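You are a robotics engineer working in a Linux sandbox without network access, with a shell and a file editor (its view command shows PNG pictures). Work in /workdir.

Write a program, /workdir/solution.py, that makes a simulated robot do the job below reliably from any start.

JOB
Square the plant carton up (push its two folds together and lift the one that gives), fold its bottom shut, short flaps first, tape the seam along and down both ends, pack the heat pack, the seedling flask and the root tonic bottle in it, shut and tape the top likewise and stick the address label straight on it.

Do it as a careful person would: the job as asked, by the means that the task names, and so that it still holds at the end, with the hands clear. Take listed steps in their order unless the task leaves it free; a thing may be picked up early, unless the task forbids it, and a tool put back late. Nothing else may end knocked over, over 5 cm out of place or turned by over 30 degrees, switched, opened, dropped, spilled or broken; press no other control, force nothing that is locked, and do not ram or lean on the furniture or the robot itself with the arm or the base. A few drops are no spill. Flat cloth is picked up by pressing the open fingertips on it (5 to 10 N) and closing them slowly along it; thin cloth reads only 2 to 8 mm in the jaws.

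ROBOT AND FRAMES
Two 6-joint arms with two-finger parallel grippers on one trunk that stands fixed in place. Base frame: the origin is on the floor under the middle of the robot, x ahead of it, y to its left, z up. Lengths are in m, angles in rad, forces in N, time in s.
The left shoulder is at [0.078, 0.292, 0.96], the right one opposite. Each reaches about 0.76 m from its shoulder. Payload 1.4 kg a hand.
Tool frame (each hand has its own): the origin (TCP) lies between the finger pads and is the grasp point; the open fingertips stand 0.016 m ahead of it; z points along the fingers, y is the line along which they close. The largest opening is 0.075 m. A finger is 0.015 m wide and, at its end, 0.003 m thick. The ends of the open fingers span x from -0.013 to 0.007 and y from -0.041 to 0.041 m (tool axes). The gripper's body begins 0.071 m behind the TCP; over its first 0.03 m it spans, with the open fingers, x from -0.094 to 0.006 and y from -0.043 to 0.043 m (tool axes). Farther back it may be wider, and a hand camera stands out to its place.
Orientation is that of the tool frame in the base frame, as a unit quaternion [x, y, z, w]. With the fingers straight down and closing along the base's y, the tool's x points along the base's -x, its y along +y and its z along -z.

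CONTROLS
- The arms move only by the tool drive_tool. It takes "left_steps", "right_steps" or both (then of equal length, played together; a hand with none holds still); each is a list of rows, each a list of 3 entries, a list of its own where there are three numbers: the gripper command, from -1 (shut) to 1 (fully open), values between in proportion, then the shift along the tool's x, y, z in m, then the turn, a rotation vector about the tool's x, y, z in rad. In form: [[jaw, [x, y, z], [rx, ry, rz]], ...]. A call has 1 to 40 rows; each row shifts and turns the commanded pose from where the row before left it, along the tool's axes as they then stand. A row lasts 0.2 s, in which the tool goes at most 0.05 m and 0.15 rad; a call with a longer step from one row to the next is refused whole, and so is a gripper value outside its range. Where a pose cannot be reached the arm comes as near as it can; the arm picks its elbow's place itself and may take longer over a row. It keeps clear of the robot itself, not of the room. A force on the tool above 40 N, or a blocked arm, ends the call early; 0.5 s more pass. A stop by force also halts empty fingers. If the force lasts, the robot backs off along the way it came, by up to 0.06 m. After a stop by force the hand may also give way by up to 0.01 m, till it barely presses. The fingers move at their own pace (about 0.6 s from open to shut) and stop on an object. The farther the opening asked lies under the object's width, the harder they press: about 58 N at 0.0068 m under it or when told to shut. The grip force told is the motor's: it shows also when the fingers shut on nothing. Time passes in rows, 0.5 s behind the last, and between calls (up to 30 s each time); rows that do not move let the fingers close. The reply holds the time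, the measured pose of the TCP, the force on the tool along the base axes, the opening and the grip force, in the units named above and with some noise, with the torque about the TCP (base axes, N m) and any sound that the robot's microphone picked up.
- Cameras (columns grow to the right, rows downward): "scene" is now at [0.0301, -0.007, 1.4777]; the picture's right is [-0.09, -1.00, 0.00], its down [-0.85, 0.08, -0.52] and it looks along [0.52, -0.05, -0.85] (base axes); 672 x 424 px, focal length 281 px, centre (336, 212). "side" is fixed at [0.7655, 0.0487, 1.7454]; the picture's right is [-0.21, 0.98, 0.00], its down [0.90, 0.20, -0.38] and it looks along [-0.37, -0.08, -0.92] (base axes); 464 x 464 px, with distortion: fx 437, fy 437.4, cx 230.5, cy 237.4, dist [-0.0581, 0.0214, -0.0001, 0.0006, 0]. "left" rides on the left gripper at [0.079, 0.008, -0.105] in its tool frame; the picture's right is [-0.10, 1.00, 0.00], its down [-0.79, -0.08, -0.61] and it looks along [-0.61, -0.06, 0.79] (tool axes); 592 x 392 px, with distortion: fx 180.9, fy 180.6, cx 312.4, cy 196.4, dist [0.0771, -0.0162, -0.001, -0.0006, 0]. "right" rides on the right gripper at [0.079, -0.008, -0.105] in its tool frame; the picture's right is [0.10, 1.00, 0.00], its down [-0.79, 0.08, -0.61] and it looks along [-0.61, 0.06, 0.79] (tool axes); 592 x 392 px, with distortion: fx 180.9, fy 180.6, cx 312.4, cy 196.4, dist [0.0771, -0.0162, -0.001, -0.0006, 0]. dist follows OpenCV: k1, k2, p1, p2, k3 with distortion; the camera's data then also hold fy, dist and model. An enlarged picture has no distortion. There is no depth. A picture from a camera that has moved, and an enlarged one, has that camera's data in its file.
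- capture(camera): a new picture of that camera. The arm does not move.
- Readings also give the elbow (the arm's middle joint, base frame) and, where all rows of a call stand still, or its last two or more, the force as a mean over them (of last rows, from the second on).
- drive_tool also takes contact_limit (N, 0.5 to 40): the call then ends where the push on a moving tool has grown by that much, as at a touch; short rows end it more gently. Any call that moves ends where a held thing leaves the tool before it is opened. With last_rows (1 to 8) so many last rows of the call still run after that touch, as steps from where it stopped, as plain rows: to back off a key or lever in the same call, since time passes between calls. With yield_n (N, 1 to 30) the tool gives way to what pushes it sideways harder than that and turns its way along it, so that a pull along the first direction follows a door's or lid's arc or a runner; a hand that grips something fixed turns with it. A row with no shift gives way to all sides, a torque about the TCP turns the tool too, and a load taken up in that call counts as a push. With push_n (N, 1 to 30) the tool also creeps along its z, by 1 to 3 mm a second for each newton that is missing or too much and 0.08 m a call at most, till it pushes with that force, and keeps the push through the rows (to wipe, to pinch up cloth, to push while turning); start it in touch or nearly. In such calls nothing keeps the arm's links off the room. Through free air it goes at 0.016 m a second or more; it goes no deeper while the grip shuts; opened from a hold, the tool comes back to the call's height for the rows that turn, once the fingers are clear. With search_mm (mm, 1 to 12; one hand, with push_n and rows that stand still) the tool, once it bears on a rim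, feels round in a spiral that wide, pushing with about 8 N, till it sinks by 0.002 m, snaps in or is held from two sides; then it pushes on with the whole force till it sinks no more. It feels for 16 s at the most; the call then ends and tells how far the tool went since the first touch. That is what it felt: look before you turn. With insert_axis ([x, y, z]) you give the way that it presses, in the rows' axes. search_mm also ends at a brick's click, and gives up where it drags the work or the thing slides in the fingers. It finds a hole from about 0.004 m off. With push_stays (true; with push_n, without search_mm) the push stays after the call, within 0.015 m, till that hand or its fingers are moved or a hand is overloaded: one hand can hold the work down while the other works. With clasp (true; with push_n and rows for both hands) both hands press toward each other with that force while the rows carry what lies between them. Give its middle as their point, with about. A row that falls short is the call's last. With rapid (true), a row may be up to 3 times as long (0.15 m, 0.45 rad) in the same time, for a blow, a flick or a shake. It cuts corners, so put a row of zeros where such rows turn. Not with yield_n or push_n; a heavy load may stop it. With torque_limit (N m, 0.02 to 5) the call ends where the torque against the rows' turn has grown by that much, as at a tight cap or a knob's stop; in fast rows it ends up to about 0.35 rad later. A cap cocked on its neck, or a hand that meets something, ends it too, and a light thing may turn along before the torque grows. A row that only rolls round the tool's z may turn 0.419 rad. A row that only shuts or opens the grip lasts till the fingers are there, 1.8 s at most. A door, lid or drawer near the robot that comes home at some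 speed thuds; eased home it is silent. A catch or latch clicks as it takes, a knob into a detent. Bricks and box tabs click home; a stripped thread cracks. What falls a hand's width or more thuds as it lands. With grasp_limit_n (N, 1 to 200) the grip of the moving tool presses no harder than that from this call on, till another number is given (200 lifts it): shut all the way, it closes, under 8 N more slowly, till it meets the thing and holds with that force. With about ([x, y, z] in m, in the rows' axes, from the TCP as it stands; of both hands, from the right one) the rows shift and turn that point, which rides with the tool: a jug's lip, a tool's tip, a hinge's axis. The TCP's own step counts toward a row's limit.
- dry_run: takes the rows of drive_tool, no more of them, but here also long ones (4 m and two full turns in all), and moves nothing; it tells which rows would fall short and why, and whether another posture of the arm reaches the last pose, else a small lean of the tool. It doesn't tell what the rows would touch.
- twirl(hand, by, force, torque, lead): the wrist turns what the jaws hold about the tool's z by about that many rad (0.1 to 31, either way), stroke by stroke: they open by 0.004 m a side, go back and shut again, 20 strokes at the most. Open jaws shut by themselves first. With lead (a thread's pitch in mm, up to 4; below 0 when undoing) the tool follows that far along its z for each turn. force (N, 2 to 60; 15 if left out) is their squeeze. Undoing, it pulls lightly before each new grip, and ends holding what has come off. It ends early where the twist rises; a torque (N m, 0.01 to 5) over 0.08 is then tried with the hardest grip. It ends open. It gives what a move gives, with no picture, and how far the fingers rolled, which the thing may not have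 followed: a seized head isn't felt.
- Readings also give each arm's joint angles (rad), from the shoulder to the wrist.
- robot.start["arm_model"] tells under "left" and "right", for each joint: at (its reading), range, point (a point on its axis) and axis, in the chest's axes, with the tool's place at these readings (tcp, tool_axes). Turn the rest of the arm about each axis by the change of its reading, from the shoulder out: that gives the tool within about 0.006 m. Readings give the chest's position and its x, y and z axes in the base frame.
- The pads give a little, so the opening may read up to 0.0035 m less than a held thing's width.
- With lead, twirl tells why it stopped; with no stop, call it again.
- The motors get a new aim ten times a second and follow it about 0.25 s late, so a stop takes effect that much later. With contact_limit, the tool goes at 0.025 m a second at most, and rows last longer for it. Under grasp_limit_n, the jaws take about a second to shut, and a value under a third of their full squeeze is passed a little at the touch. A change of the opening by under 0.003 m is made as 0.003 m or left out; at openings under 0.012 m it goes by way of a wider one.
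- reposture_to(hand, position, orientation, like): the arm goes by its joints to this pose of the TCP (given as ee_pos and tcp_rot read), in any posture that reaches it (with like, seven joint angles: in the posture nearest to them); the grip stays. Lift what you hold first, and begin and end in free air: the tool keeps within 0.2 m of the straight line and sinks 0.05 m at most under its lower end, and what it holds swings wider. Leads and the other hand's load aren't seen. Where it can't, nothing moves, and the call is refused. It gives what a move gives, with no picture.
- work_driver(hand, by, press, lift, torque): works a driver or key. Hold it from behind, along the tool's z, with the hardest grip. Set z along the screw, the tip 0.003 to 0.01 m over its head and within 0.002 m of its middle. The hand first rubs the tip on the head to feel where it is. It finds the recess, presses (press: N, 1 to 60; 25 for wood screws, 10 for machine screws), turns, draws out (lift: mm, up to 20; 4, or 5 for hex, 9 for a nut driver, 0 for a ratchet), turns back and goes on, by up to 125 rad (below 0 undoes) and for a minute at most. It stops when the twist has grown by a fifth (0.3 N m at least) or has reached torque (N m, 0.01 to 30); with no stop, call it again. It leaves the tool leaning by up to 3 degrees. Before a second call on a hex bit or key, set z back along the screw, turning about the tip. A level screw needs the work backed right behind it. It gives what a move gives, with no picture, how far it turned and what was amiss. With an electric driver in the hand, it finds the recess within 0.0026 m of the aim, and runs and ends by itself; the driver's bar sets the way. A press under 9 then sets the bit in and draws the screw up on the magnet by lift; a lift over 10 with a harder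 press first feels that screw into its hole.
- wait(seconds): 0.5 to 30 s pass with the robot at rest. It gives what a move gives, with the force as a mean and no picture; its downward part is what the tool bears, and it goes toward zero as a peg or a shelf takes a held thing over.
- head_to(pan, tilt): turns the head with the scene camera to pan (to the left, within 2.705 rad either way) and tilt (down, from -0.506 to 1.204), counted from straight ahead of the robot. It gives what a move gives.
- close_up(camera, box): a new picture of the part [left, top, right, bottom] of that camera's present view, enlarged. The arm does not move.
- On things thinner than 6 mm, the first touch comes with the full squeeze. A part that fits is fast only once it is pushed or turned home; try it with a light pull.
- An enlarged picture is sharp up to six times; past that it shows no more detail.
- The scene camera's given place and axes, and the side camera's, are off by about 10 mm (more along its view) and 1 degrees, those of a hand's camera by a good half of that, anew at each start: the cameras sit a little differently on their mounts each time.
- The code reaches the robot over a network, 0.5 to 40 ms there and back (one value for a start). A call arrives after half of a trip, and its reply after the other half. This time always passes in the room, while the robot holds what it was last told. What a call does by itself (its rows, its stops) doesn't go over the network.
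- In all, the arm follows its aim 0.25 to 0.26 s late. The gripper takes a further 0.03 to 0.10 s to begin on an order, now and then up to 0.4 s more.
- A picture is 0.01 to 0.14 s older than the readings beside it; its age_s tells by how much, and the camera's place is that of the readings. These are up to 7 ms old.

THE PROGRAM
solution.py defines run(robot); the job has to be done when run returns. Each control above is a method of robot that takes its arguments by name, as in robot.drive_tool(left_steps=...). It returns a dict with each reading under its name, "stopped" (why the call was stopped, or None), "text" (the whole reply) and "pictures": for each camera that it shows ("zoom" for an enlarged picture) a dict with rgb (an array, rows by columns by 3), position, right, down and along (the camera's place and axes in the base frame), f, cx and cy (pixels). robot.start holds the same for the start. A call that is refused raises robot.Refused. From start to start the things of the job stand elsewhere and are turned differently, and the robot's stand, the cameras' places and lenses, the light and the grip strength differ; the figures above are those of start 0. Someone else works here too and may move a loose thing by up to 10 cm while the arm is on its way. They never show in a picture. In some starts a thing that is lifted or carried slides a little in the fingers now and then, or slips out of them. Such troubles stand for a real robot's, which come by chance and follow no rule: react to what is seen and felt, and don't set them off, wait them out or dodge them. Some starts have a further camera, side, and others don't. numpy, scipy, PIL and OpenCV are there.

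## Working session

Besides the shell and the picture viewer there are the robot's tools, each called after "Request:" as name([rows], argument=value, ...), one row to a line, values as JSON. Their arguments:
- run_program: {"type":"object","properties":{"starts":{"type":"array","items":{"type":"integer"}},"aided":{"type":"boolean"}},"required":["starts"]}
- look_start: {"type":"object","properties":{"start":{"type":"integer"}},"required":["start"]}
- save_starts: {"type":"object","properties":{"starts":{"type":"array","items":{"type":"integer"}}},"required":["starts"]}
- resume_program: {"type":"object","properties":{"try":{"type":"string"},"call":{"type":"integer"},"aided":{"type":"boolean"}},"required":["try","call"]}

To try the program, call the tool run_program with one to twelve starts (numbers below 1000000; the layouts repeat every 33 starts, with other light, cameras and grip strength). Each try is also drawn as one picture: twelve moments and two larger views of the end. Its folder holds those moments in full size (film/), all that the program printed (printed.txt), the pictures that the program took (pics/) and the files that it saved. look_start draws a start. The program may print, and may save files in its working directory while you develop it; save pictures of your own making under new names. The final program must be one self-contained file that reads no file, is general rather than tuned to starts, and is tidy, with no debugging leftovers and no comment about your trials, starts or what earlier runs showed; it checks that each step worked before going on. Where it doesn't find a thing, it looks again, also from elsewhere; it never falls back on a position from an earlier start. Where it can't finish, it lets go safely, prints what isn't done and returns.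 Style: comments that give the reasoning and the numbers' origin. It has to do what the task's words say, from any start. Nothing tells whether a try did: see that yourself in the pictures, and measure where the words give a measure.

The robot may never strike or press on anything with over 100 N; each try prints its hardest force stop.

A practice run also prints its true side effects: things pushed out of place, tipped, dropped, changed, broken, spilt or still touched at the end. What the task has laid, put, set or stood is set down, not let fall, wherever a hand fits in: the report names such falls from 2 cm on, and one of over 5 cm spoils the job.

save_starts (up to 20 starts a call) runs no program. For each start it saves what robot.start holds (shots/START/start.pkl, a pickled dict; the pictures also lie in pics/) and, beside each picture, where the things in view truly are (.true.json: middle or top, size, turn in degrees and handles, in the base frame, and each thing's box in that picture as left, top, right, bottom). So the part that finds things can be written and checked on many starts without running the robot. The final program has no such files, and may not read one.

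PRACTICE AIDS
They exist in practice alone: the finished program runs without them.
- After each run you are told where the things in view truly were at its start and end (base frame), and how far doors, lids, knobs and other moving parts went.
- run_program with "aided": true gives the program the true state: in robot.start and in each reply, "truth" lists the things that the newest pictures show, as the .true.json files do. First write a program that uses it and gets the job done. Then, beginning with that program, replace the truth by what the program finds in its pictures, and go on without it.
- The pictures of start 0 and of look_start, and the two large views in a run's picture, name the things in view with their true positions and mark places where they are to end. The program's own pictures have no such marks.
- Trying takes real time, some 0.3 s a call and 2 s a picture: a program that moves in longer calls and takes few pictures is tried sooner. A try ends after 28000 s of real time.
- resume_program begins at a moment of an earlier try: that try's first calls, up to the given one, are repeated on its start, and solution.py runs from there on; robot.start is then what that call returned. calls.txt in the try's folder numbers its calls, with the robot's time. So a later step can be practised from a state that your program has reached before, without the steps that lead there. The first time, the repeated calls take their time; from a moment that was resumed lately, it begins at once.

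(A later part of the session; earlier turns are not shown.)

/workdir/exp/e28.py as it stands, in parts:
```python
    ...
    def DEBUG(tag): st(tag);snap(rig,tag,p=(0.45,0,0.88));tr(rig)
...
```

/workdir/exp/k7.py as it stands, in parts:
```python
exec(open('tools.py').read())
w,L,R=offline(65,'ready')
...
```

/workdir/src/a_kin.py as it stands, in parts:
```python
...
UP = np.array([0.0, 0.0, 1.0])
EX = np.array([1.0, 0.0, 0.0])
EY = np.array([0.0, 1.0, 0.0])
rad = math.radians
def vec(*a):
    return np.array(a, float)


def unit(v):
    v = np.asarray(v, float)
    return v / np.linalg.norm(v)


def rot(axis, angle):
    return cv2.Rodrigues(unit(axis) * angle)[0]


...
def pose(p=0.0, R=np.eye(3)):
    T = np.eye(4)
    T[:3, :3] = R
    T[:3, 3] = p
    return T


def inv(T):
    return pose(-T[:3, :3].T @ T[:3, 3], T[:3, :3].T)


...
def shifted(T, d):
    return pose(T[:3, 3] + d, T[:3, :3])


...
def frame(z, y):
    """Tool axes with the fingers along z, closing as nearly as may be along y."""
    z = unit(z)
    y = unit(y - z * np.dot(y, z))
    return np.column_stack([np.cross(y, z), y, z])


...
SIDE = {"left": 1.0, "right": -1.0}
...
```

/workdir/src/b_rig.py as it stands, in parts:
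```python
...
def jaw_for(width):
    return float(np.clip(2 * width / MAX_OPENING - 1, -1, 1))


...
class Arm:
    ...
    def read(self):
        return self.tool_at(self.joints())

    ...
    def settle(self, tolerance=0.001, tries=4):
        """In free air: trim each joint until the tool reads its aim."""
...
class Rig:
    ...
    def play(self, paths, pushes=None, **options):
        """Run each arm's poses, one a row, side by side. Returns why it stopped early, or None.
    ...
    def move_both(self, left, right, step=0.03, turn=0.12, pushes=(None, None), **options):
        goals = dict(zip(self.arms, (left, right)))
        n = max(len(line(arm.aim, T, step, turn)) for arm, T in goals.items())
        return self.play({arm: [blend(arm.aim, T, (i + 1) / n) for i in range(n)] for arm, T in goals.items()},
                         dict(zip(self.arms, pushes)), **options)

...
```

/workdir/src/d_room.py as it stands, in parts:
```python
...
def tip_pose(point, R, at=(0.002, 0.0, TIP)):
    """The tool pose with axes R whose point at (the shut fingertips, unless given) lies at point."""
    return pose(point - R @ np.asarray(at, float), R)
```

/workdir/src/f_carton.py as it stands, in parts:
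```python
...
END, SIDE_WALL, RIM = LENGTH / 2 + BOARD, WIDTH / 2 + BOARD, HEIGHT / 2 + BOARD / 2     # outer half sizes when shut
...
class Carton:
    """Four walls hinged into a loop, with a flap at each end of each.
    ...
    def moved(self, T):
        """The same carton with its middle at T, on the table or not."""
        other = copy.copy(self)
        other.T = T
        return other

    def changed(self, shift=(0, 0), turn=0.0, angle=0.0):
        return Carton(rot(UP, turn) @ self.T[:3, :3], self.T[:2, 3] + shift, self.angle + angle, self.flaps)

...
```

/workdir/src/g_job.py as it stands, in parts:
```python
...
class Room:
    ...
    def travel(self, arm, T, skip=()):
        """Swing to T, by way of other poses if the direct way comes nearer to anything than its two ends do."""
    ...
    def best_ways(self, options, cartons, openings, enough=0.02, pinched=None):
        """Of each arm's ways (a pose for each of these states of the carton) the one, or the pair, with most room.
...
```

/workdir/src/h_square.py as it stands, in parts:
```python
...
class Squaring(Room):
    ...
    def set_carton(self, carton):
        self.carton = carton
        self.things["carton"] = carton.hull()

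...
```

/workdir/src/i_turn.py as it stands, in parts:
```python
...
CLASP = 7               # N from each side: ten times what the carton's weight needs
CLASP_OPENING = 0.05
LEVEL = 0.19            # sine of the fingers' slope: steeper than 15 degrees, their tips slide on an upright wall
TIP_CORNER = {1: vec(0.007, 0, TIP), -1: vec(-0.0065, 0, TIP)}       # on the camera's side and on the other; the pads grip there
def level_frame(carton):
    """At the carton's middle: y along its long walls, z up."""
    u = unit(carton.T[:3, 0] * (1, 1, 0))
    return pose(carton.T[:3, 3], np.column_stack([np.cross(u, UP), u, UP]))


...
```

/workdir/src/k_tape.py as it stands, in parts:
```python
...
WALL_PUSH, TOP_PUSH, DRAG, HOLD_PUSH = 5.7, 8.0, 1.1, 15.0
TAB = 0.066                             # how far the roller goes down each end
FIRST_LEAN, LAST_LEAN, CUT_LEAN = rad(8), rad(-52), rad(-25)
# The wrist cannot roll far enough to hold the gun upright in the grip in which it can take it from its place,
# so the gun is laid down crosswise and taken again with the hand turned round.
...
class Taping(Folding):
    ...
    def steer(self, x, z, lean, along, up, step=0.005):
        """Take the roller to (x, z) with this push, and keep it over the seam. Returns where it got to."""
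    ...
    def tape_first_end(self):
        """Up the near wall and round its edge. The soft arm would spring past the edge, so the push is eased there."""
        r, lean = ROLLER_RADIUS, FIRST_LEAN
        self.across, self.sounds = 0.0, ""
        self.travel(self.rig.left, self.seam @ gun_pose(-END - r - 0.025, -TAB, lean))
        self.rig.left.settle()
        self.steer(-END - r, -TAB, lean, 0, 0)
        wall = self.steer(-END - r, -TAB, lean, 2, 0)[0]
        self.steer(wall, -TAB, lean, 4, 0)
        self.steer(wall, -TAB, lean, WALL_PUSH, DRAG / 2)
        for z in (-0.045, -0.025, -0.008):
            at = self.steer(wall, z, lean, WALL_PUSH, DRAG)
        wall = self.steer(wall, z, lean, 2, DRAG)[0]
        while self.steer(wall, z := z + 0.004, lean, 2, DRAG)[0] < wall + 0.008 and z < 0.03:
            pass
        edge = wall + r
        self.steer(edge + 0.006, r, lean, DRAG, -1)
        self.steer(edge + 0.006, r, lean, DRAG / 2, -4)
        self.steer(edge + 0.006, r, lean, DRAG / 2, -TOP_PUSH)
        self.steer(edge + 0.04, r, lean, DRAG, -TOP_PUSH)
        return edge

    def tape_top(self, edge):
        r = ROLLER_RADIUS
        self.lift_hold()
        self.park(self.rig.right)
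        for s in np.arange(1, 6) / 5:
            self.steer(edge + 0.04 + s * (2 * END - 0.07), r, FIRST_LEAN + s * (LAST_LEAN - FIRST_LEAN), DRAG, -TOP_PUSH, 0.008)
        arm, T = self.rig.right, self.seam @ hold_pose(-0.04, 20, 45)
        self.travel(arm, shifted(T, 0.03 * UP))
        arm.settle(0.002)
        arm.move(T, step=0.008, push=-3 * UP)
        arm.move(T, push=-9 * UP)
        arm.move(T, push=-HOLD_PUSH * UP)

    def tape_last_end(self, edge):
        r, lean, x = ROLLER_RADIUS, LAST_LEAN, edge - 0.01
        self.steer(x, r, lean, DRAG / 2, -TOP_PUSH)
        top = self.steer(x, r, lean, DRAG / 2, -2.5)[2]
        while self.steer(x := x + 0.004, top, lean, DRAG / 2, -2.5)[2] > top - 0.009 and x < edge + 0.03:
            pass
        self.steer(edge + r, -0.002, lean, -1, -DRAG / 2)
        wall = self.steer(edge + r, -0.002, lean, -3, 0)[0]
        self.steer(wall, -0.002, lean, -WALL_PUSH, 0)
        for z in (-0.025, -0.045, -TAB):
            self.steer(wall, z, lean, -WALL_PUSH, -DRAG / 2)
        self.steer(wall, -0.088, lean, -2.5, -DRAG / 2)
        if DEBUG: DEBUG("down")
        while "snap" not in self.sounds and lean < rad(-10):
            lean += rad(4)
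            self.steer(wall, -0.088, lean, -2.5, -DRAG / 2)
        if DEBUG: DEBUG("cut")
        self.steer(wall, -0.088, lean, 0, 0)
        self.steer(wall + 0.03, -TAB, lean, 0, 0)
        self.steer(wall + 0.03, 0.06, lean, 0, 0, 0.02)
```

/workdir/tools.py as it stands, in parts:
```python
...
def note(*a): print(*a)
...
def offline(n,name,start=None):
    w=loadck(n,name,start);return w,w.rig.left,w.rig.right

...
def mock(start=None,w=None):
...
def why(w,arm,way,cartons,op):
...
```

View /tmp/a.png

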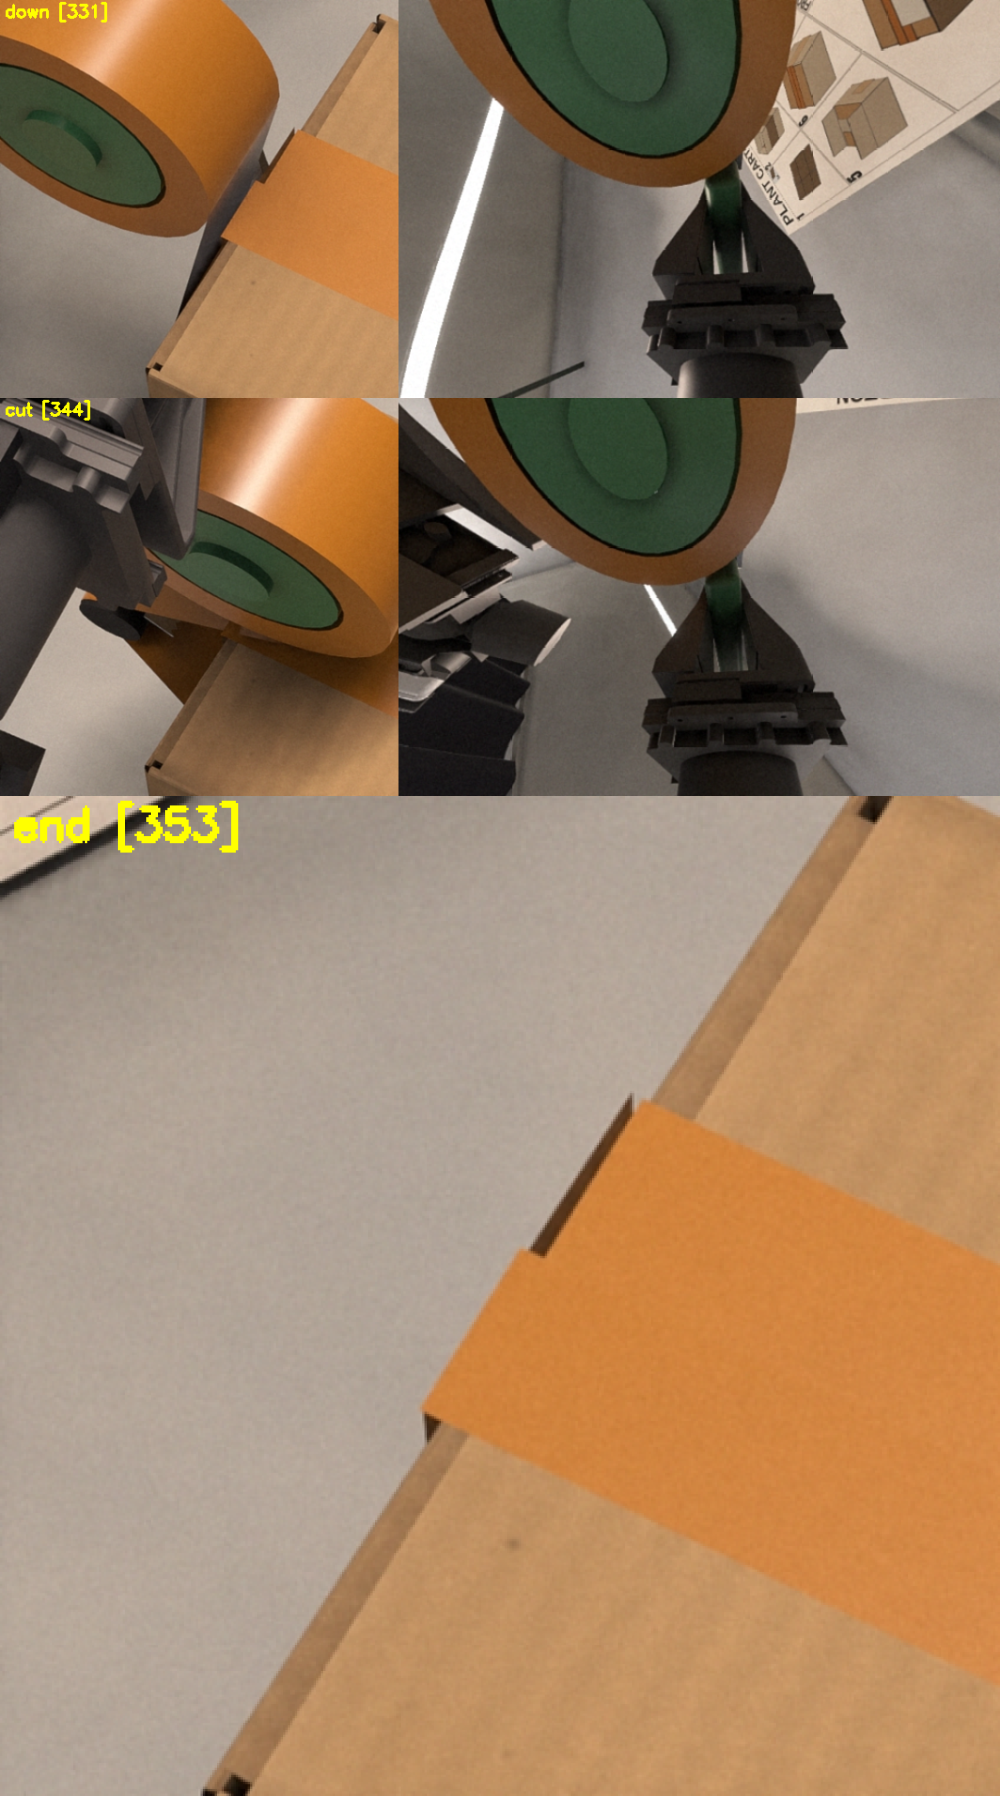

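```bash
cd /workdir; python3 - <<'EOF'
s=open('src/k_tape.py').read()
a=s.index('        self.steer(wall, -0.088, lean, -2.5, -DRAG / 2)\n        if DEBUG')
s=s[:a]+'''        self.steer(wall, -TAB, lean, 0, 0)
        self.steer(wall + 0.02, -TAB + 0.01, rad(-42), 0, 0)
        self.steer(wall + 0.025, 0.06, rad(-25), 0, 0, 0.012)
'''
s=s.replace('''        self.steer(edge + 0.006, r, lean, DRAG, -1)
        self.steer(edge + 0.006, r, lean, DRAG / 2, -4)
        self.steer(edge + 0.006, r, lean, DRAG / 2, -TOP_PUSH)
        self.steer(edge + 0.04, r, lean, DRAG, -TOP_PUSH)''','''        for force in (1, 4, TOP_PUSH):
            self.steer(edge + 0.004, r, lean, DRAG / 4, -force)
        self.steer(edge + 0.045, r, lean, DRAG / 2, -TOP_PUSH)''').replace("edge = wall + r\n","edge = wall + r - 0.007        # the grip gives\n").replace("DRAG, -TOP_PUSH, 0.008","DRAG / 2, -TOP_PUSH, 0.008").replace(", CUT_LEAN","").replace(", rad(-25)\n","\n",1) 
open('src/k_tape.py','w').write(s)
EOF
grep -n "LAST_LEAN =" src/k_tape.py
cat src/i_turn.py; cat exp/e28.py; sed -n 1,100p src/f_carton.py
```

```text
17:FIRST_LEAN, LAST_LEAN = rad(8), rad(-52)


# ------------------------------------------------------- turning the carton over

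CLASP = 7               # N from each side: ten times what the carton's weight needs
CLASP_OPENING = 0.05
LEVEL = 0.19            # sine of the fingers' slope: steeper than 15 degrees, their tips slide on an upright wall
TIP_CORNER = {1: vec(0.007, 0, TIP), -1: vec(-0.0065, 0, TIP)}       # on the camera's side and on the other; the pads grip there


def level_frame(carton):
    """At the carton's middle: y along its long walls, z up."""
    u = unit(carton.T[:3, 0] * (1, 1, 0))
    return pose(carton.T[:3, 3], np.column_stack([np.cross(u, UP), u, UP]))


def heading_of(carton):
    return math.atan2(carton.T[1, 0], carton.T[0, 0])


def carton_way(carton, xy, heading, roll, lift, count):
    """The carton on its way up, round by roll about its long axis, and down at its new place."""
    R0, swing, way = carton.T[:3, :3], heading - heading_of(carton), []
    for s in np.linspace(0, 1, count):
        R = rot(UP, s * swing) @ rot(level_frame(carton)[:3, 1], s * roll) @ R0
        way.append(Carton(R, carton.T[:2, 3] + s * (np.asarray(xy) - carton.T[:2, 3]), carton.angle, carton.flaps))
    top = max(c.T[2, 3] for c in way) + lift
    heights = np.interp(np.linspace(0, 1, count), (0, 0.35, 0.65, 1), (way[0].T[2, 3] + lift, top, top, way[-1].T[2, 3] + lift))
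    return [carton] + [c.moved(shifted(c.T, max(z - c.T[2, 3], lift) * UP)) for c, z in zip(way, heights)] + [way[-1]]


def clasp_way(hand, cartons, pitch, x, z, inward, camera_in):
    """The hand's poses with both fingertips on a short wall of each of these cartons.

    The hand swivels about the line between its fingertips, to point at least that far inward and to stay near level.
    """
    s, first, way = SIDE[hand], inv(cartons[0].T) @ level_frame(cartons[0]), []
    for c in cartons:
        T = c.T @ first
        slope = abs((T[:3, :3] @ rot(EY, pitch))[2, 0])
        a = max(inward, math.acos(LEVEL / max(slope, LEVEL)))
        way.append(T @ tip_pose(vec(x, s * END, z), rot(EY, pitch) @ rot(UP, -s * a) @ frame(EX, -s * camera_in * UP),
                                TIP_CORNER[camera_in]))
    return way


def clasp_holds(carton, roll):
    """For each spot on the short walls, the holds there. Both hands must press at the same spot, or the carton spins.

    The two fingertips stand along the wall's length where they can: that keeps the soft tube from shearing.
    """
    if abs(carton.T[2, 2]) > 0.7:
        spots = ((0.0, 0.015), (-0.03, 0.015), (0.03, 0.015))
    else:
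        spots = ((-0.02, 0.025), (-0.03, 0.04), (0.0, 0.04))
    return [[(rad(pitch), x, z, rad(inward), camera_in)
             for camera_in in (-1, 1) for inward in (60, 70, 80) for pitch in (0, 15, -15, -30, -45)] for x, z in spots]


class Turning(Squaring):
    """The carton is carried and turned between both hands, as it is too wide for one and too light to grip hard."""

    def plan_carry(self, xy, heading, roll):
        states, best = carton_way(self.carton, xy, heading, roll, 0.02, 4), (-1.0, None)
        for holds in clasp_holds(self.carton, roll):
            i, k, room = self.best_ways({arm: [clasp_way(arm.hand, states, *hold) for hold in holds] for arm in self.rig.arms},
                                        states, dict.fromkeys(self.rig.arms, CLASP_OPENING), 0.015)
            note("carry", i, k, room)
            if room > best[0]:
                best = (room, (holds[i], holds[k]))
            if room > 0.012:
                break
        return best

    def carry_carton(self, xy, heading, roll, holds):
        arms, way = self.rig.arms, carton_way(self.carton, xy, heading, roll, 0.02, 25)
        paths = {arm: clasp_way(arm.hand, way, *hold) for arm, hold in zip(arms, holds)}

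        def go(steps, force, away=0.0):
            return self.rig.play({arm: [shifted(paths[arm][i], away * SIDE[arm.hand] * way[i].T[:3, 0]) for i in steps] for arm in arms},
                                 {arm: [-force * SIDE[arm.hand] * way[i].T[:3, 0] for i in steps] for arm in arms})

        for arm, hold in zip(arms, holds):
            arm.jaw, arm.push_at = jaw_for(CLASP_OPENING), TIP_CORNER[hold[-1]]
            self.travel(arm, shifted(paths[arm][0], 0.015 * SIDE[arm.hand] * way[0].T[:3, 0] + 0.02 * UP))
        go([0, 0], 0, 0.008)
        for arm in arms:
            arm.settle(0.002)
        go([0, 0], 0)
        go([0, 0], CLASP)
        if DEBUG: DEBUG("clasped")
        go(range(14), CLASP)
        if DEBUG: DEBUG("mid")
        go(range(14, len(way) - 1), CLASP)
        if DEBUG: DEBUG("turned")
        self.rig.move_both(*(shifted(paths[arm][-1], -0.002 * UP) for arm in arms), step=0.005, pushes=[arm.push for arm in arms])
        go([-1, -1], 0)
        go([-1, -1], 0, 0.02)
        self.set_carton(way[-1])
def main(w):
    global DEBUG
    rig,eyes=w.rig,w.eyes
    L,R=rig.arms
    def DEBUG(tag): st(tag);snap(rig,tag,p=(0.45,0,0.88));tr(rig)
    room,holds=w.plan_carry((0.48,0.0),rad(90),rad(90));log(holds)
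    w.carry_carton((0.48,0.0),rad(90),rad(90),holds)
    w.park();snap(rig,'up',p=(0.45,0,0.88));tr(rig);w.see_carton(shear=True)
    ckpt(w,'up')


# ---------------------------------------------------------------- the carton

END, SIDE_WALL, RIM = LENGTH / 2 + BOARD, WIDTH / 2 + BOARD, HEIGHT / 2 + BOARD / 2     # outer half sizes when shut
TOP, BOTTOM = 1, -1
FRONT, RIGHT, BACK, LEFT = range(4)
LYING = np.column_stack([EY, UP, EX])       # the carton's axes as it lies at first, its bottom toward the robot


class Carton:
    """Four walls hinged into a loop, with a flap at each end of each.

    T is its middle: x along the long walls, y from the front wall to the back wall, z toward the top flaps.
    angle is 0 when flat and a right angle when square; flaps[end] holds how far each flap is folded in.
    """

    def __init__(self, R, xy, angle=math.pi / 2, flaps=None):
        self.angle = angle
        self.flaps = {TOP: np.zeros(4), BOTTOM: np.zeros(4)} if flaps is None else {e: f.copy() for e, f in flaps.items()}
        self.T = pose((*xy[:2], 0.0), R)
        self.T[2, 3] = TABLE - self.plates()[..., 2].min()

    def hinges(self):
        """The four creases between the walls, from the left fold round by the front wall."""
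        rise = WIDTH / 2 * vec(-math.cos(self.angle), math.sin(self.angle), 0)
        return np.array([s * LENGTH / 2 * EX + r * rise for s, r in ((1, -1), (-1, -1), (-1, 1), (1, 1))])

    def plates(self):
        """The eight corners of each wall and flap."""
        hinges, out = self.hinges(), []
        for i in range(4):
            a, b = hinges[i], hinges[(i + 1) % 4]
            along = unit(b - a)
            normal = vec(-along[1], along[0], 0)
            short = BOARD * (i % 2)                     # the short flaps hinge one board lower, and are longer
            ends = np.array([a, b]) + BOARD / 2 * normal
            out.append((ends, -(HEIGHT / 2 - short) * UP, (HEIGHT - 2 * short) * UP, normal))
            for end in (TOP, BOTTOM):
                c, s = math.cos(self.flaps[end][i]), math.sin(self.flaps[end][i])
                out.append((ends + 0.003 * np.array([along, -along]), end * (HEIGHT / 2 - short) * UP,
                            (FLAP + short) * (end * c * UP - s * normal), c * normal + end * s * UP))
        ends, start, reach, normal = (np.array(a) for a in zip(*out))
        corner = (ends[:, :, None, None] + start[:, None, None, None] + vec(0, 1)[:, None, None] * reach[:, None, None, None]
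                  + vec(-1, 1)[:, None] * BOARD / 2 * normal[:, None, None, None])
        return apply(self.T, corner.reshape(12, 8, 3))

    def gaps(self, balls, but=None):
        """Each ball's distance from the nearest wall or flap, leaving out the upper flap but."""
        plates = self.plates()
        if but is not None:
            plates = np.delete(plates, 3 * but + (1 if self.upper_end() == TOP else 2), 0)
        axes = np.stack([plates[:, i] - plates[:, 0] for i in (4, 2, 1)], 1)
        size = np.linalg.norm(axes, axis=2)
        p = np.einsum("pij,pbj->pbi", axes / size[..., None], balls[:, :3] - plates.mean(1)[:, None])
        return np.linalg.norm(np.maximum(np.abs(p) - size[:, None] / 2, 0), axis=2).min(0) - balls[:, 3]

    def upper_end(self):
        return TOP if self.T[2, 2] > 0 else BOTTOM

    def moved(self, T):
        """The same carton with its middle at T, on the table or not."""
        other = copy.copy(self)
        other.T = T
        return other

    def changed(self, shift=(0, 0), turn=0.0, angle=0.0):
        return Carton(rot(UP, turn) @ self.T[:3, :3], self.T[:2, 3] + shift, self.angle + angle, self.flaps)

    def hull(self):
        p = apply(inv(self.T), self.plates().reshape(-1, 3))
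        return Thing(self.T @ pose((p.max(0) + p.min(0)) / 2), (p.max(0) - p.min(0)) / 2)

    def as_flat(self):
        """While it lies on its front wall: the frame that it would have if it fell flat."""
        R = self.T[:3, :3] @ LYING.T
        p = apply(self.T, self.hinges()[0]) - FLAT_HALF[1] * R[:, 1]
        return pose((*p[:2], TABLE), R)


def lying(C, angle):
    """The carton opened by angle from its flat place C."""
    return Carton(C[:3, :3] @ LYING, apply(C, (0, WIDTH / 2 * (1 - math.cos(angle)), 0)), angle)


def covered(view, balls, margin):
    """The pixels that these balls may hide."""
    mask = np.zeros(view.rgb.shape[:2], np.uint8)
    depth = apply(inv(view.T), balls[:, :3])[:, 2]
    for uv, d, r in zip(view.project(balls[:, :3]), depth, balls[:, 3]):
        if d > 0.02 and np.abs(uv).max() < 5000:
            cv2.circle(mask, (int(uv[0]), int(uv[1])), int(view.f[0] * (r + margin) / d), 1, -1)
    return mask > 0


def card_evidence(view, arms):
    """1 where the picture shows card, lit or shaded, -1 where not, and 0 where an arm may hide it."""
    h, s, v = hsv_of(view.rgb)
    card = np.clip((s - 0.33) / 0.1, -1, 1)
    card = np.minimum(card, np.clip((16 - np.abs(h - 31)) / 4, -1, 1))
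```

```bash
cd /workdir; sed -n 62,142p src/a_kin.py; sed -n 100,157p src/f_carton.py; sed -n 1,60p src/h_square.py | head -30; grep -n "def " src/h_square.py
```

```text
def frame(z, y):
    """Tool axes with the fingers along z, closing as nearly as may be along y."""
    z = unit(z)
    y = unit(y - z * np.dot(y, z))
    return np.column_stack([np.cross(y, z), y, z])


def blend(A, B, s):
    R = A[:3, :3] @ cv2.Rodrigues(rotvec(A[:3, :3].T @ B[:3, :3]) * s)[0]
    return pose(A[:3, 3] + s * (B[:3, 3] - A[:3, 3]), R)


def apart(A, B):
    """Distance and angle between two poses."""
    return (np.linalg.norm(A[:3, 3] - B[:3, 3]), np.linalg.norm(rotvec(A[:3, :3].T @ B[:3, :3])))


# ---------------------------------------------------------------- kinematics
# Link lengths and joint ranges are those of robot.start["arm_model"], turned to the zero posture.
# Joints are kept here in one sense for both arms: yaw (to the left), shoulder, elbow, wrist pitch,
# wrist yaw and roll.

SIDE = {"left": 1.0, "right": -1.0}
BASE_X, BASE_Y, SHOULDER_R, SHOULDER_Z = 0.06, 0.30, 0.02, 0.96
UPPER, FORE, FORE_BEND = 0.264, math.hypot(0.245, 0.06), math.atan2(0.06, 0.245)
WRIST, HAND_Z, HAND_X = 0.074, 0.1663, 0.044
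Q_LOW = vec(-2.58, -1.536, 0.035, -1.536, -1.536, -2.059)
Q_HIGH = vec(2.58, 2.059, 3.054, 1.536, 1.536, 2.059)
TOOL_AT_ZERO = np.array([[0, 0, 1], [0, 1, 0], [-1, 0, 0]], float)


def joints_of(hand, reading):
    s, r = SIDE[hand], reading
    return vec(-s * r[0], r[1], r[3], r[4], s * (r[5] - math.pi / 2), -s * r[6])


def reading_of(hand, q):
    s = SIDE[hand]
    return [float(v) for v in (-s * q[0], q[1], 0.0, q[2], q[3], s * q[4] + math.pi / 2, -s * q[5])]


def chain(hand, q):
    """Tool pose, and a point and an axis of each joint."""
    R1 = rot(UP, q[0])
    side = R1[:, 1]
    base = vec(BASE_X, SIDE[hand] * BASE_Y, SHOULDER_Z)
    shoulder = base + SHOULDER_R * R1[:, 0]
    elbow = shoulder + UPPER * (R1 @ vec(math.sin(q[1]), 0, math.cos(q[1])))
    a = q[1] + q[2] - FORE_BEND
    pitch_joint = elbow + FORE * (R1 @ vec(math.sin(a), 0, math.cos(a)))
    R4 = R1 @ rot(EY, q[1] + q[2] + q[3] - math.pi / 2)
    wrist = pitch_joint + WRIST * R4[:, 0]
    R6 = R4 @ rot(UP, q[4]) @ rot(EX, q[5]) @ TOOL_AT_ZERO
    T = pose(wrist + HAND_Z * R6[:, 2] + HAND_X * R6[:, 0], R6)
    return (T, np.array([base, shoulder, elbow, pitch_joint, wrist, wrist]),
            np.array([UP, side, side, side, R4[:, 2], R6[:, 2]]))


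def fk(hand, q):
    return chain(hand, q)[0]


def ik(hand, T, offset=0.0):
    """Joints for a tool pose (elbow up), and by how many rad they keep off their ends (< 0: out of reach)."""
    w = T[:3, 3] - HAND_Z * T[:3, 2] - HAND_X * T[:3, 0] - (BASE_X, SIDE[hand] * BASE_Y, SHOULDER_Z)
    yaw = math.atan2(w[1], w[0])
    c, s = math.cos(yaw), math.sin(yaw)
    M = np.array([[c, s, 0], [-s, c, 0], [0, 0, 1]]) @ T[:3, :3] @ TOOL_AT_ZERO.T
    pitch = math.atan2(-M[2, 0], M[0, 0])
    r = math.hypot(w[0], w[1]) - SHOULDER_R - WRIST * math.cos(pitch)
    z = w[2] + WRIST * math.sin(pitch)
    d = math.hypot(r, z)
    bend = math.acos(min(1.0, max(-1.0, (d * d - UPPER ** 2 - FORE ** 2) / (2 * UPPER * FORE))))
    q2 = math.atan2(r, z) - math.atan2(FORE * math.sin(bend), UPPER + FORE * math.cos(bend))
    q3 = bend + FORE_BEND
    q = vec(yaw, q2, q3, wrap(pitch - q2 - q3 + math.pi / 2), math.asin(min(1.0, max(-1.0, M[1, 0]))),
            math.atan2(-M[1, 2], M[1, 1]))
    margin = min((q - offset - Q_LOW).min(), (Q_HIGH - q + offset).min())
    # A stretched elbow is stiff to steer, so the last centimetres of reach count as a joint's end too.
    return q, min(margin, (UPPER + FORE - 0.004 - d) * 10)

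    card = np.minimum(card, np.clip((16 - np.abs(h - 31)) / 4, -1, 1))
    card = np.minimum(card, np.clip((v - 0.05) / 0.03, -1, 1))
    card[(s > 0.76) & (v > 0.4)] = -1       # the heat pack's orange
    card[covered(view, arms, 0.03) & (card < 0)] = 0
    return card


def outline(view, plates, shrink=1):
    mask = np.zeros((int(view.size[1]) // shrink, int(view.size[0]) // shrink), np.uint8)
    for uv in view.project(plates):
        points = np.round(((uv + 0.5) / shrink - 0.5) * 16).astype(np.int32)
        cv2.fillConvexPoly(mask, cv2.convexHull(points), 1, cv2.LINE_8, 4)
    return mask


def climb(score, x, steps, rounds):
    """Pattern search: try each step both ways, then halve the steps."""
    x, steps = np.array(x, float), np.array(steps, float)
    best = score(x)
    for _ in range(rounds):
        for _ in range(12):
            before = best
            for step in steps:
                for sign in (1, -1):
                    value = score(x + sign * step)
                    if value > best:
                        x, best = x + sign * step, value
                        break
            if best == before:
                break
        steps = steps / 2
    return x, best


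def fit_carton(view, hidden, guess, shear=False, far=False):
    """The carton whose outline covers most card, and the share of that outline that shows card."""
    evidence = card_evidence(view, hidden)

    def made(x):
        return guess.changed(x[:2], x[2], x[3])

    def scorer(shrink):
        small = cv2.resize(evidence, None, fx=1 / shrink, fy=1 / shrink, interpolation=cv2.INTER_AREA)
        return lambda x: float(small[:int(view.size[1]) // shrink, :int(view.size[0]) // shrink]
                               [outline(view, made(x).plates(), shrink) > 0].sum())

    along = guess.T[:2, 0]
    steps = [(0.01, 0, 0, 0), (0, 0.01, 0, 0), (0, 0, 0.08, 0)]
    if shear:       # either long wall may be the one that is best seen
        steps += [(0, 0, 0, 0.1), (*(0.0075 * along), 0, 0.1), (*(-0.0075 * along), 0, 0.1)]
    starts = [np.zeros(4)]
    if far:
        starts += [vec(a, b, 0, 0) for a in (-0.07, 0, 0.07) for b in (-0.07, 0, 0.07) if a or b]
    coarse = scorer(1 if far else 2)
    x = max((climb(coarse, x, steps, 2) for x in starts), key=lambda r: r[1])[0]
    carton = made(climb(scorer(1), x, np.array(steps) / 4, 3)[0])
    seen = evidence[(outline(view, carton.plates()) > 0) & (evidence != 0)]
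    return carton, (np.mean(seen > 0) if len(seen) > 300 else 0.0)


# ------------------------------------------------------------ squaring it up

ITEMS = ("flask", "bottle", "heat pack")
FLAT_ANGLE = rad(2)
ENTRY_X = 0.374         # from here on the left wrist clears the platform with the fingers as low as 33 degrees
FAR_LIMIT = 0.645       # the leaflet's foot begins behind this
OVERBEND = rad(137)     # as far as the walls go
TIP_MIDDLE = vec(0.002, 0, TIP)
OUTER_TIP = vec(0.002, -MAX_OPENING / 2, TIP)       # the tip of the right hand's right finger
UPPER_EDGE = vec(0.002, 0.003, TIP)                 # of the shut fingertips
LOWER_EDGE = vec(0.002, -0.003, TIP)
PIN = 18
SET_TIME = 6            # s that a crease is held bent, for it takes its set slowly
DEBUG = None
LEANS = np.radians((35, 27, 20, 12))                # the more the lifting finger leans, the less it needs friction


def rest_angle(bent):
    """Where the walls come to rest after they were bent this far."""
    return bent - rad(44) - rad(11) * math.cos(bent - rad(44))


def lifting_pose(C, angle, lean, pitch, off=0.0, x=-0.11):
    """The right hand with its outer finger against the right fold, as the right wall stands at this angle.

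    The fold rests on the pad at first, the tip just under it; later the tip bears on the wall's face.
    """
    s = min(1.0, angle / rad(50))
20:def rest_angle(bent):
25:def lifting_pose(C, angle, lean, pitch, off=0.0, x=-0.11):
40:    def set_carton(self, carton):
44:    def see_carton(self, guess=None, shear=False):
57:    def flat_goal(self, now):
64:        def gaps(place):
67:        def price(name):
75:        def cost(goal):
87:    def slide_flat(self, goal):
108:    def lay_flat_carton(self):
123:    def opening_holds(self, C):
141:    def pin_lower_layer(self, R):
152:        def tips(depth, z, y=0.0):
181:    def lift_fold(self, C, lift):
191:    def bend_walls(self, C, lift, start, end):
208:    def tube_gap(self, angle, shift, names):
214:    def push_tube_right(self):
235:    def overbend(self):
257:    def square_up(self):
```

```bash
cd /workdir; sed -n 36,56p src/h_square.py; python3 - <<'EOF'
s=open('src/i_turn.py').read()
a=s.index('def level_frame')
s=s[:a]+'''def level_frame(carton, axis=0):
    """At the carton's middle: y along this one of its axes, to the robot's left; z up."""
    u = unit(carton.T[:3, axis] * (1, 1, 0))
    u *= np.sign(u[1])
    return pose(carton.T[:3, 3], np.column_stack([np.cross(u, UP), u, UP]))


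def heading_of(carton, axis=0):
    return math.atan2(*level_frame(carton, axis)[1::-1, 1])


def carton_way(carton, axis, xy, count):
    """The carton on its way up, a quarter turn over about this axis, and down at its new place with the axis along y."""
    F, lift, way = level_frame(carton, axis), 0.02, []
    for s in np.linspace(0, 1, count):
        R = rot(UP, min(1, 2 * s) * (math.pi / 2 - heading_of(carton, axis))) @ rot(F[:3, 1], s ** 1.5 * math.pi / 2)
        way.append(Carton(R @ carton.T[:3, :3], F[:2, 3] + s * (np.asarray(xy) - F[:2, 3]), carton.angle, carton.flaps))
    top = max(c.T[2, 3] for c in way) + lift
    heights = np.interp(np.linspace(0, 1, count), (0, 0.4, 0.75, 1), (way[0].T[2, 3] + lift, top, top, way[-1].T[2, 3] + lift))
    return [carton] + [c.moved(shifted(c.T, max(z - c.T[2, 3], lift) * UP)) for c, z in zip(way, heights)] + [way[-1]]


def clasp_way(hand, cartons, axis, pitch, x, z, inward, camera_in):
    """The hand's poses with both fingertips on the wall that faces along the axis, for each of these cartons.

    The hand swivels about the line between its fingertips, to point at least that far inward and to stay near level.
    """
    s, first, way = SIDE[hand], inv(cartons[0].T) @ level_frame(cartons[0], axis), []
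    for c in cartons:
        T = c.T @ first
        slope = abs((T[:3, :3] @ rot(EY, pitch))[2, 0])
        a = max(inward, math.acos(LEVEL / max(slope, LEVEL)))
        way.append(T @ tip_pose(vec(x, s * (END, SIDE_WALL)[axis], z),
                                rot(EY, pitch) @ rot(UP, -s * a) @ frame(EX, -s * camera_in * UP), TIP_CORNER[camera_in]))
    return way


def clasp_holds(carton, axis):
    """For each spot on the two walls, the holds there. Both hands must press at the same spot, or the carton spins.

    The two fingertips stand along the wall's length where they can: that keeps the soft tube from shearing.
    """
    if abs(carton.T[2, 2]) > 0.7:
        spots = ((0.0, 0.0), (0.0, 0.015), (-0.03, 0.0), (0.03, 0.0))
    elif axis == 1:
        spots = ((-0.03, 0.0), (-0.04, 0.0), (-0.02, 0.0), (-0.03, 0.03), (-0.03, -0.02))
    else:
        spots = ((-0.02, 0.025), (-0.03, 0.04), (0.0, 0.04))
    return [[(rad(pitch), x, z, rad(inward), camera_in) for camera_in in (-1, 1) for inward in (60, 70, 80, 50)
             for pitch in (0, 15, -15, -30, -45) if abs(x) + 0.026 * math.sin(rad(abs(pitch))) < 0.048] for x, z in spots]


class Turning(Squaring):
    """The carton is carried and turned between both hands, as it is too wide for one and too light to grip hard."""

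    def plan_turn(self, axis, xy):
        states, best = carton_way(self.carton, axis, xy, 5), (-1.0, None)
        for holds in clasp_holds(self.carton, axis):
            i, k, room = self.best_ways({arm: [clasp_way(arm.hand, states, axis, *hold) for hold in holds] for arm in self.rig.arms},
                                        states, dict.fromkeys(self.rig.arms, CLASP_OPENING), 0.015)
            note("carry", i, k, room)
            if room > best[0]:
                best = (room, (holds[i], holds[k]))
            if room > 0.012:
                break
        return best

    def turn_carton(self, axis, xy, holds):
        arms, way = self.rig.arms, carton_way(self.carton, axis, xy, 25)
        paths = {arm: clasp_way(arm.hand, way, axis, *hold) for arm, hold in zip(arms, holds)}
        outward = {arm: [SIDE[arm.hand] * level_frame(c, axis)[:3, 1] for c in way] for arm in arms}

        def go(steps, force, away=0.0):
            return self.rig.play({arm: [shifted(paths[arm][i], away * outward[arm][i]) for i in steps] for arm in arms},
                                 {arm: [-force * outward[arm][i] for i in steps] for arm in arms})

        for arm, hold in zip(arms, holds):
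            arm.jaw, arm.push_at = jaw_for(CLASP_OPENING), TIP_CORNER[hold[-1]]
            self.travel(arm, shifted(paths[arm][0], 0.015 * outward[arm][0] + 0.02 * UP))
        go([0, 0], 0, 0.008)
        for arm in arms:
            arm.settle(0.002)
        go([0, 0], 0)
        go([0, 0], CLASP)
        if DEBUG: DEBUG("clasped")
        go(range(14), CLASP)
        if DEBUG: DEBUG("mid")
        go(range(14, len(way) - 1), CLASP)
        if DEBUG: DEBUG("turned")
        self.rig.move_both(*(shifted(paths[arm][-1], -0.002 * UP) for arm in arms), step=0.005, pushes=[arm.push for arm in arms])
        go([-1, -1], 0)
        go([-1, -1], 0, 0.02)
        self.set_carton(way[-1])
'''
open('src/i_turn.py','w').write(s)
EOF
cat > exp/k8.py <<'EOF'
exec(open('tools.py').read())
w,L,R=offline(73,'taped');mock(w=w)
w.held['left']=np.zeros((0,4));L.weight=0
c0=w.carton
print(c0.T, {k:t.T[:3,3].round(3) for k,t in w.things.items()})
things=dict(w.things)
for free in (0,1):
  for xy0,psi in (((0.45,0),30),((0.43,0.03),27)):
    for xy in ((0.45,0),(0.48,0)):
      w.things={} if free else dict(things)
      w.set_carton(c0.changed(vec(*xy0)-c0.T[:2,3],rad(psi-30)))
      room,h=w.plan_turn(1,xy);s='%.3f %s'%(room,np.round([[math.degrees(a[0]),a[1],a[2],math.degrees(a[3]),a[4]] for a in h],3).tolist() if h else None)
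      w.set_carton(carton_way(w.carton,1,xy,5)[-1])
      room,h=w.plan_turn(1,xy);print(free,xy0,xy,s,'| %.3f'%room,np.round([[math.degrees(a[0]),a[1],a[2],math.degrees(a[3]),a[4]] for a in h],3).tolist() if h else None)
EOF
python3 exp/k8.py
```

```text
class Squaring(Room):
    """The steps that turn the flat carton into a square tube."""

    def set_carton(self, carton):
        self.carton = carton
        self.things["carton"] = carton.hull()

    def see_carton(self, guess=None, shear=False):
        """Find the carton near where it should be, or failing that farther off. Returns how far off it was."""
        guess = guess or self.carton
        for far in (False, True):
            view = self.eyes.close(guess.plates().reshape(-1, 3), margin=0.45 if far else 0.2)
            carton, fill = fit_carton(view, self.hiding(), guess, shear, far)
            off = np.abs(carton.plates() - guess.plates()).max()
            note("carton", far, carton.T[:3, 3], math.degrees(carton.angle), "fill %.3f off %.4f" % (fill, off))
            if fill > 0.9 and (far or off < 0.04):
                self.set_carton(carton)
                return off
        raise Failed("the carton is not to be seen")

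[[ 0.871   0.4913  0.      0.4513]
 [ 0.4913 -0.871  -0.     -0.    ]
 [-0.      0.     -1.      0.871 ]
 [ 0.      0.      0.      1.    ]] {'heat pack': array([0.599, 0.22 , 0.751]), 'flask': array([0.448, 0.237, 0.779]), 'bottle': array([0.717, 0.217, 0.781]), 'label': array([ 0.591, -0.26 ,  0.815]), 'feeder': array([ 0.611, -0.276,  0.778]), 'carton': array([ 0.451, -0.   ,  0.834])}
0 (0.45, 0) (0.45, 0) -0.019 [[15.0, -0.03, 0.0, 50.0, -1.0], [0.0, -0.03, 0.0, 50.0, 1.0]] | -0.016 [[15.0, -0.03, -0.02, 80.0, -1.0], [15.0, -0.03, -0.02, 60.0, 1.0]]
0 (0.45, 0) (0.48, 0) -0.016 [[15.0, 0.0, 0.015, 60.0, -1.0], [0.0, 0.0, 0.015, 60.0, -1.0]] | 0.000 [[0.0, -0.03, 0.03, 70.0, 1.0], [15.0, -0.03, 0.03, 60.0, -1.0]]
0 (0.43, 0.03) (0.45, 0) -0.024 [[15.0, -0.03, 0.0, 50.0, -1.0], [15.0, -0.03, 0.0, 60.0, -1.0]] | -0.016 [[15.0, -0.03, -0.02, 80.0, -1.0], [15.0, -0.03, -0.02, 60.0, 1.0]]
0 (0.43, 0.03) (0.48, 0) -0.016 [[15.0, 0.0, 0.015, 50.0, -1.0], [15.0, 0.0, 0.015, 60.0, -1.0]] | 0.000 [[0.0, -0.03, 0.03, 70.0, 1.0], [15.0, -0.03, 0.03, 60.0, -1.0]]
1 (0.45, 0) (0.45, 0) 0.002 [[15.0, -0.03, 0.0, 50.0, -1.0], [0.0, -0.03, 0.0, 50.0, 1.0]] | 0.004 [[15.0, -0.04, 0.0, 60.0, 1.0], [15.0, -0.04, 0.0, 70.0, 1.0]]
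1 (0.45, 0) (0.48, 0) 0.002 [[15.0, -0.03, 0.0, 50.0, -1.0], [0.0, -0.03, 0.0, 50.0, 1.0]] | 0.005 [[0.0, -0.04, 0.0, 80.0, 1.0], [0.0, -0.04, 0.0, 80.0, 1.0]]
1 (0.43, 0.03) (0.45, 0) -0.009 [[15.0, 0.0, 0.015, 50.0, -1.0], [15.0, 0.0, 0.015, 60.0, -1.0]] | 0.004 [[15.0, -0.04, 0.0, 60.0, 1.0], [15.0, -0.04, 0.0, 70.0, 1.0]]
1 (0.43, 0.03) (0.48, 0) -0.009 [[15.0, 0.0, 0.015, 50.0, -1.0], [15.0, 0.0, 0.015, 60.0, -1.0]] | 0.005 [[0.0, -0.04, 0.0, 80.0, 1.0], [0.0, -0.04, 0.0, 80.0, 1.0]]
```

```bash
cd /workdir; sed -n '/^def why/,$p' tools.py; cat > exp/k8.py <<'EOF'
exec(open('tools.py').read())
w,L,R=offline(73,'taped');mock(w=w)
w.held['left']=np.zeros((0,4));L.weight=0
c0=w.carton;w.things={}
w.set_carton(c0)
states=carton_way(w.carton,1,(0.47,0),5)
for arm,hs in ((L,[(0,0,0,60,-1),(0,0,0,60,1),(15,0,0,60,-1)]),(R,[(0,0,0,50,-1),(0,0,0,50,1),(0,0,0,45,1),(15,0,0,50,1),(-15,0,0,50,1)])):
  for h in hs:
    print(arm.hand,h);why(w,arm,clasp_way(arm.hand,states,1,rad(h[0]),h[1],h[2],rad(h[3]),h[4]),states,0.05)
EOF
python3 exp/k8.py
```

```text
def why(w,arm,way,cartons,op):
    names=['joint','own','table']+[k for k in w.things if k!='carton'];out=[]
    depth=(TIP-hand_balls(op)[:,2])/0.07
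    for T,c in zip(way,cartons):
        g=w.gaps(arm,T,('arm','carton'),op);cg=c.gaps(w.balls(arm,T,op)[len(w.held[arm.hand]):]);cg[:len(depth)]=np.where(depth>0.2,cg[:len(depth)]/np.clip(depth,0.2,1),1)
        q=arm.solve(T)[0];m=np.minimum(q-Q_LOW,Q_HIGH-q);n=names[g.argmin()]
        if n=='joint': n='q%d'%(m.argmin()+1) if m.min()/8<g.min()+1e-4 else 'reach'
        out.append('%s %.0f'%((n,g.min()*1000) if g.min()<cg.min() else ('c%d'%cg.argmin(),cg.min()*1000)))
    return ' | '.join(out)
left (0, 0, 0, 60, -1)
left (0, 0, 0, 60, 1)
left (15, 0, 0, 60, -1)
right (0, 0, 0, 50, -1)
right (0, 0, 0, 50, 1)
right (0, 0, 0, 45, 1)
right (15, 0, 0, 50, 1)
right (-15, 0, 0, 50, 1)
```

```bash
cd /workdir; sed -i 's/print(arm.hand,h);why(\(.*\))$/print(arm.hand,h,why(\1))/' exp/k8.py; python3 exp/k8.py
```

```text
left (0, 0, 0, 60, -1) q4 -60 | q4 -50 | q4 4 | c71 34 | q5 33 | q5 22 | q5 22
left (0, 0, 0, 60, 1) q4 -63 | q4 -53 | q4 11 | q6 44 | q6 26 | q6 9 | q6 9
left (15, 0, 0, 60, -1) q4 -20 | q4 -6 | c56 26 | q5 42 | q5 27 | q5 19 | q5 19
right (0, 0, 0, 50, -1) q4 -6 | c56 0 | c56 0 | c56 34 | q5 36 | q5 24 | q5 24
right (0, 0, 0, 50, 1) q4 30 | q5 30 | c120 41 | q5 51 | q5 30 | q6 17 | q6 17
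right (0, 0, 0, 45, 1) q4 23 | q4 28 | c120 34 | q5 51 | q5 30 | q6 17 | q6 17
right (15, 0, 0, 50, 1) q5 35 | q5 35 | q5 33 | q5 36 | q5 25 | q6 15 | q6 15
right (-15, 0, 0, 50, 1) q4 -46 | q4 -43 | q4 4 | c120 39 | q5 38 | q5 24 | table 21
```

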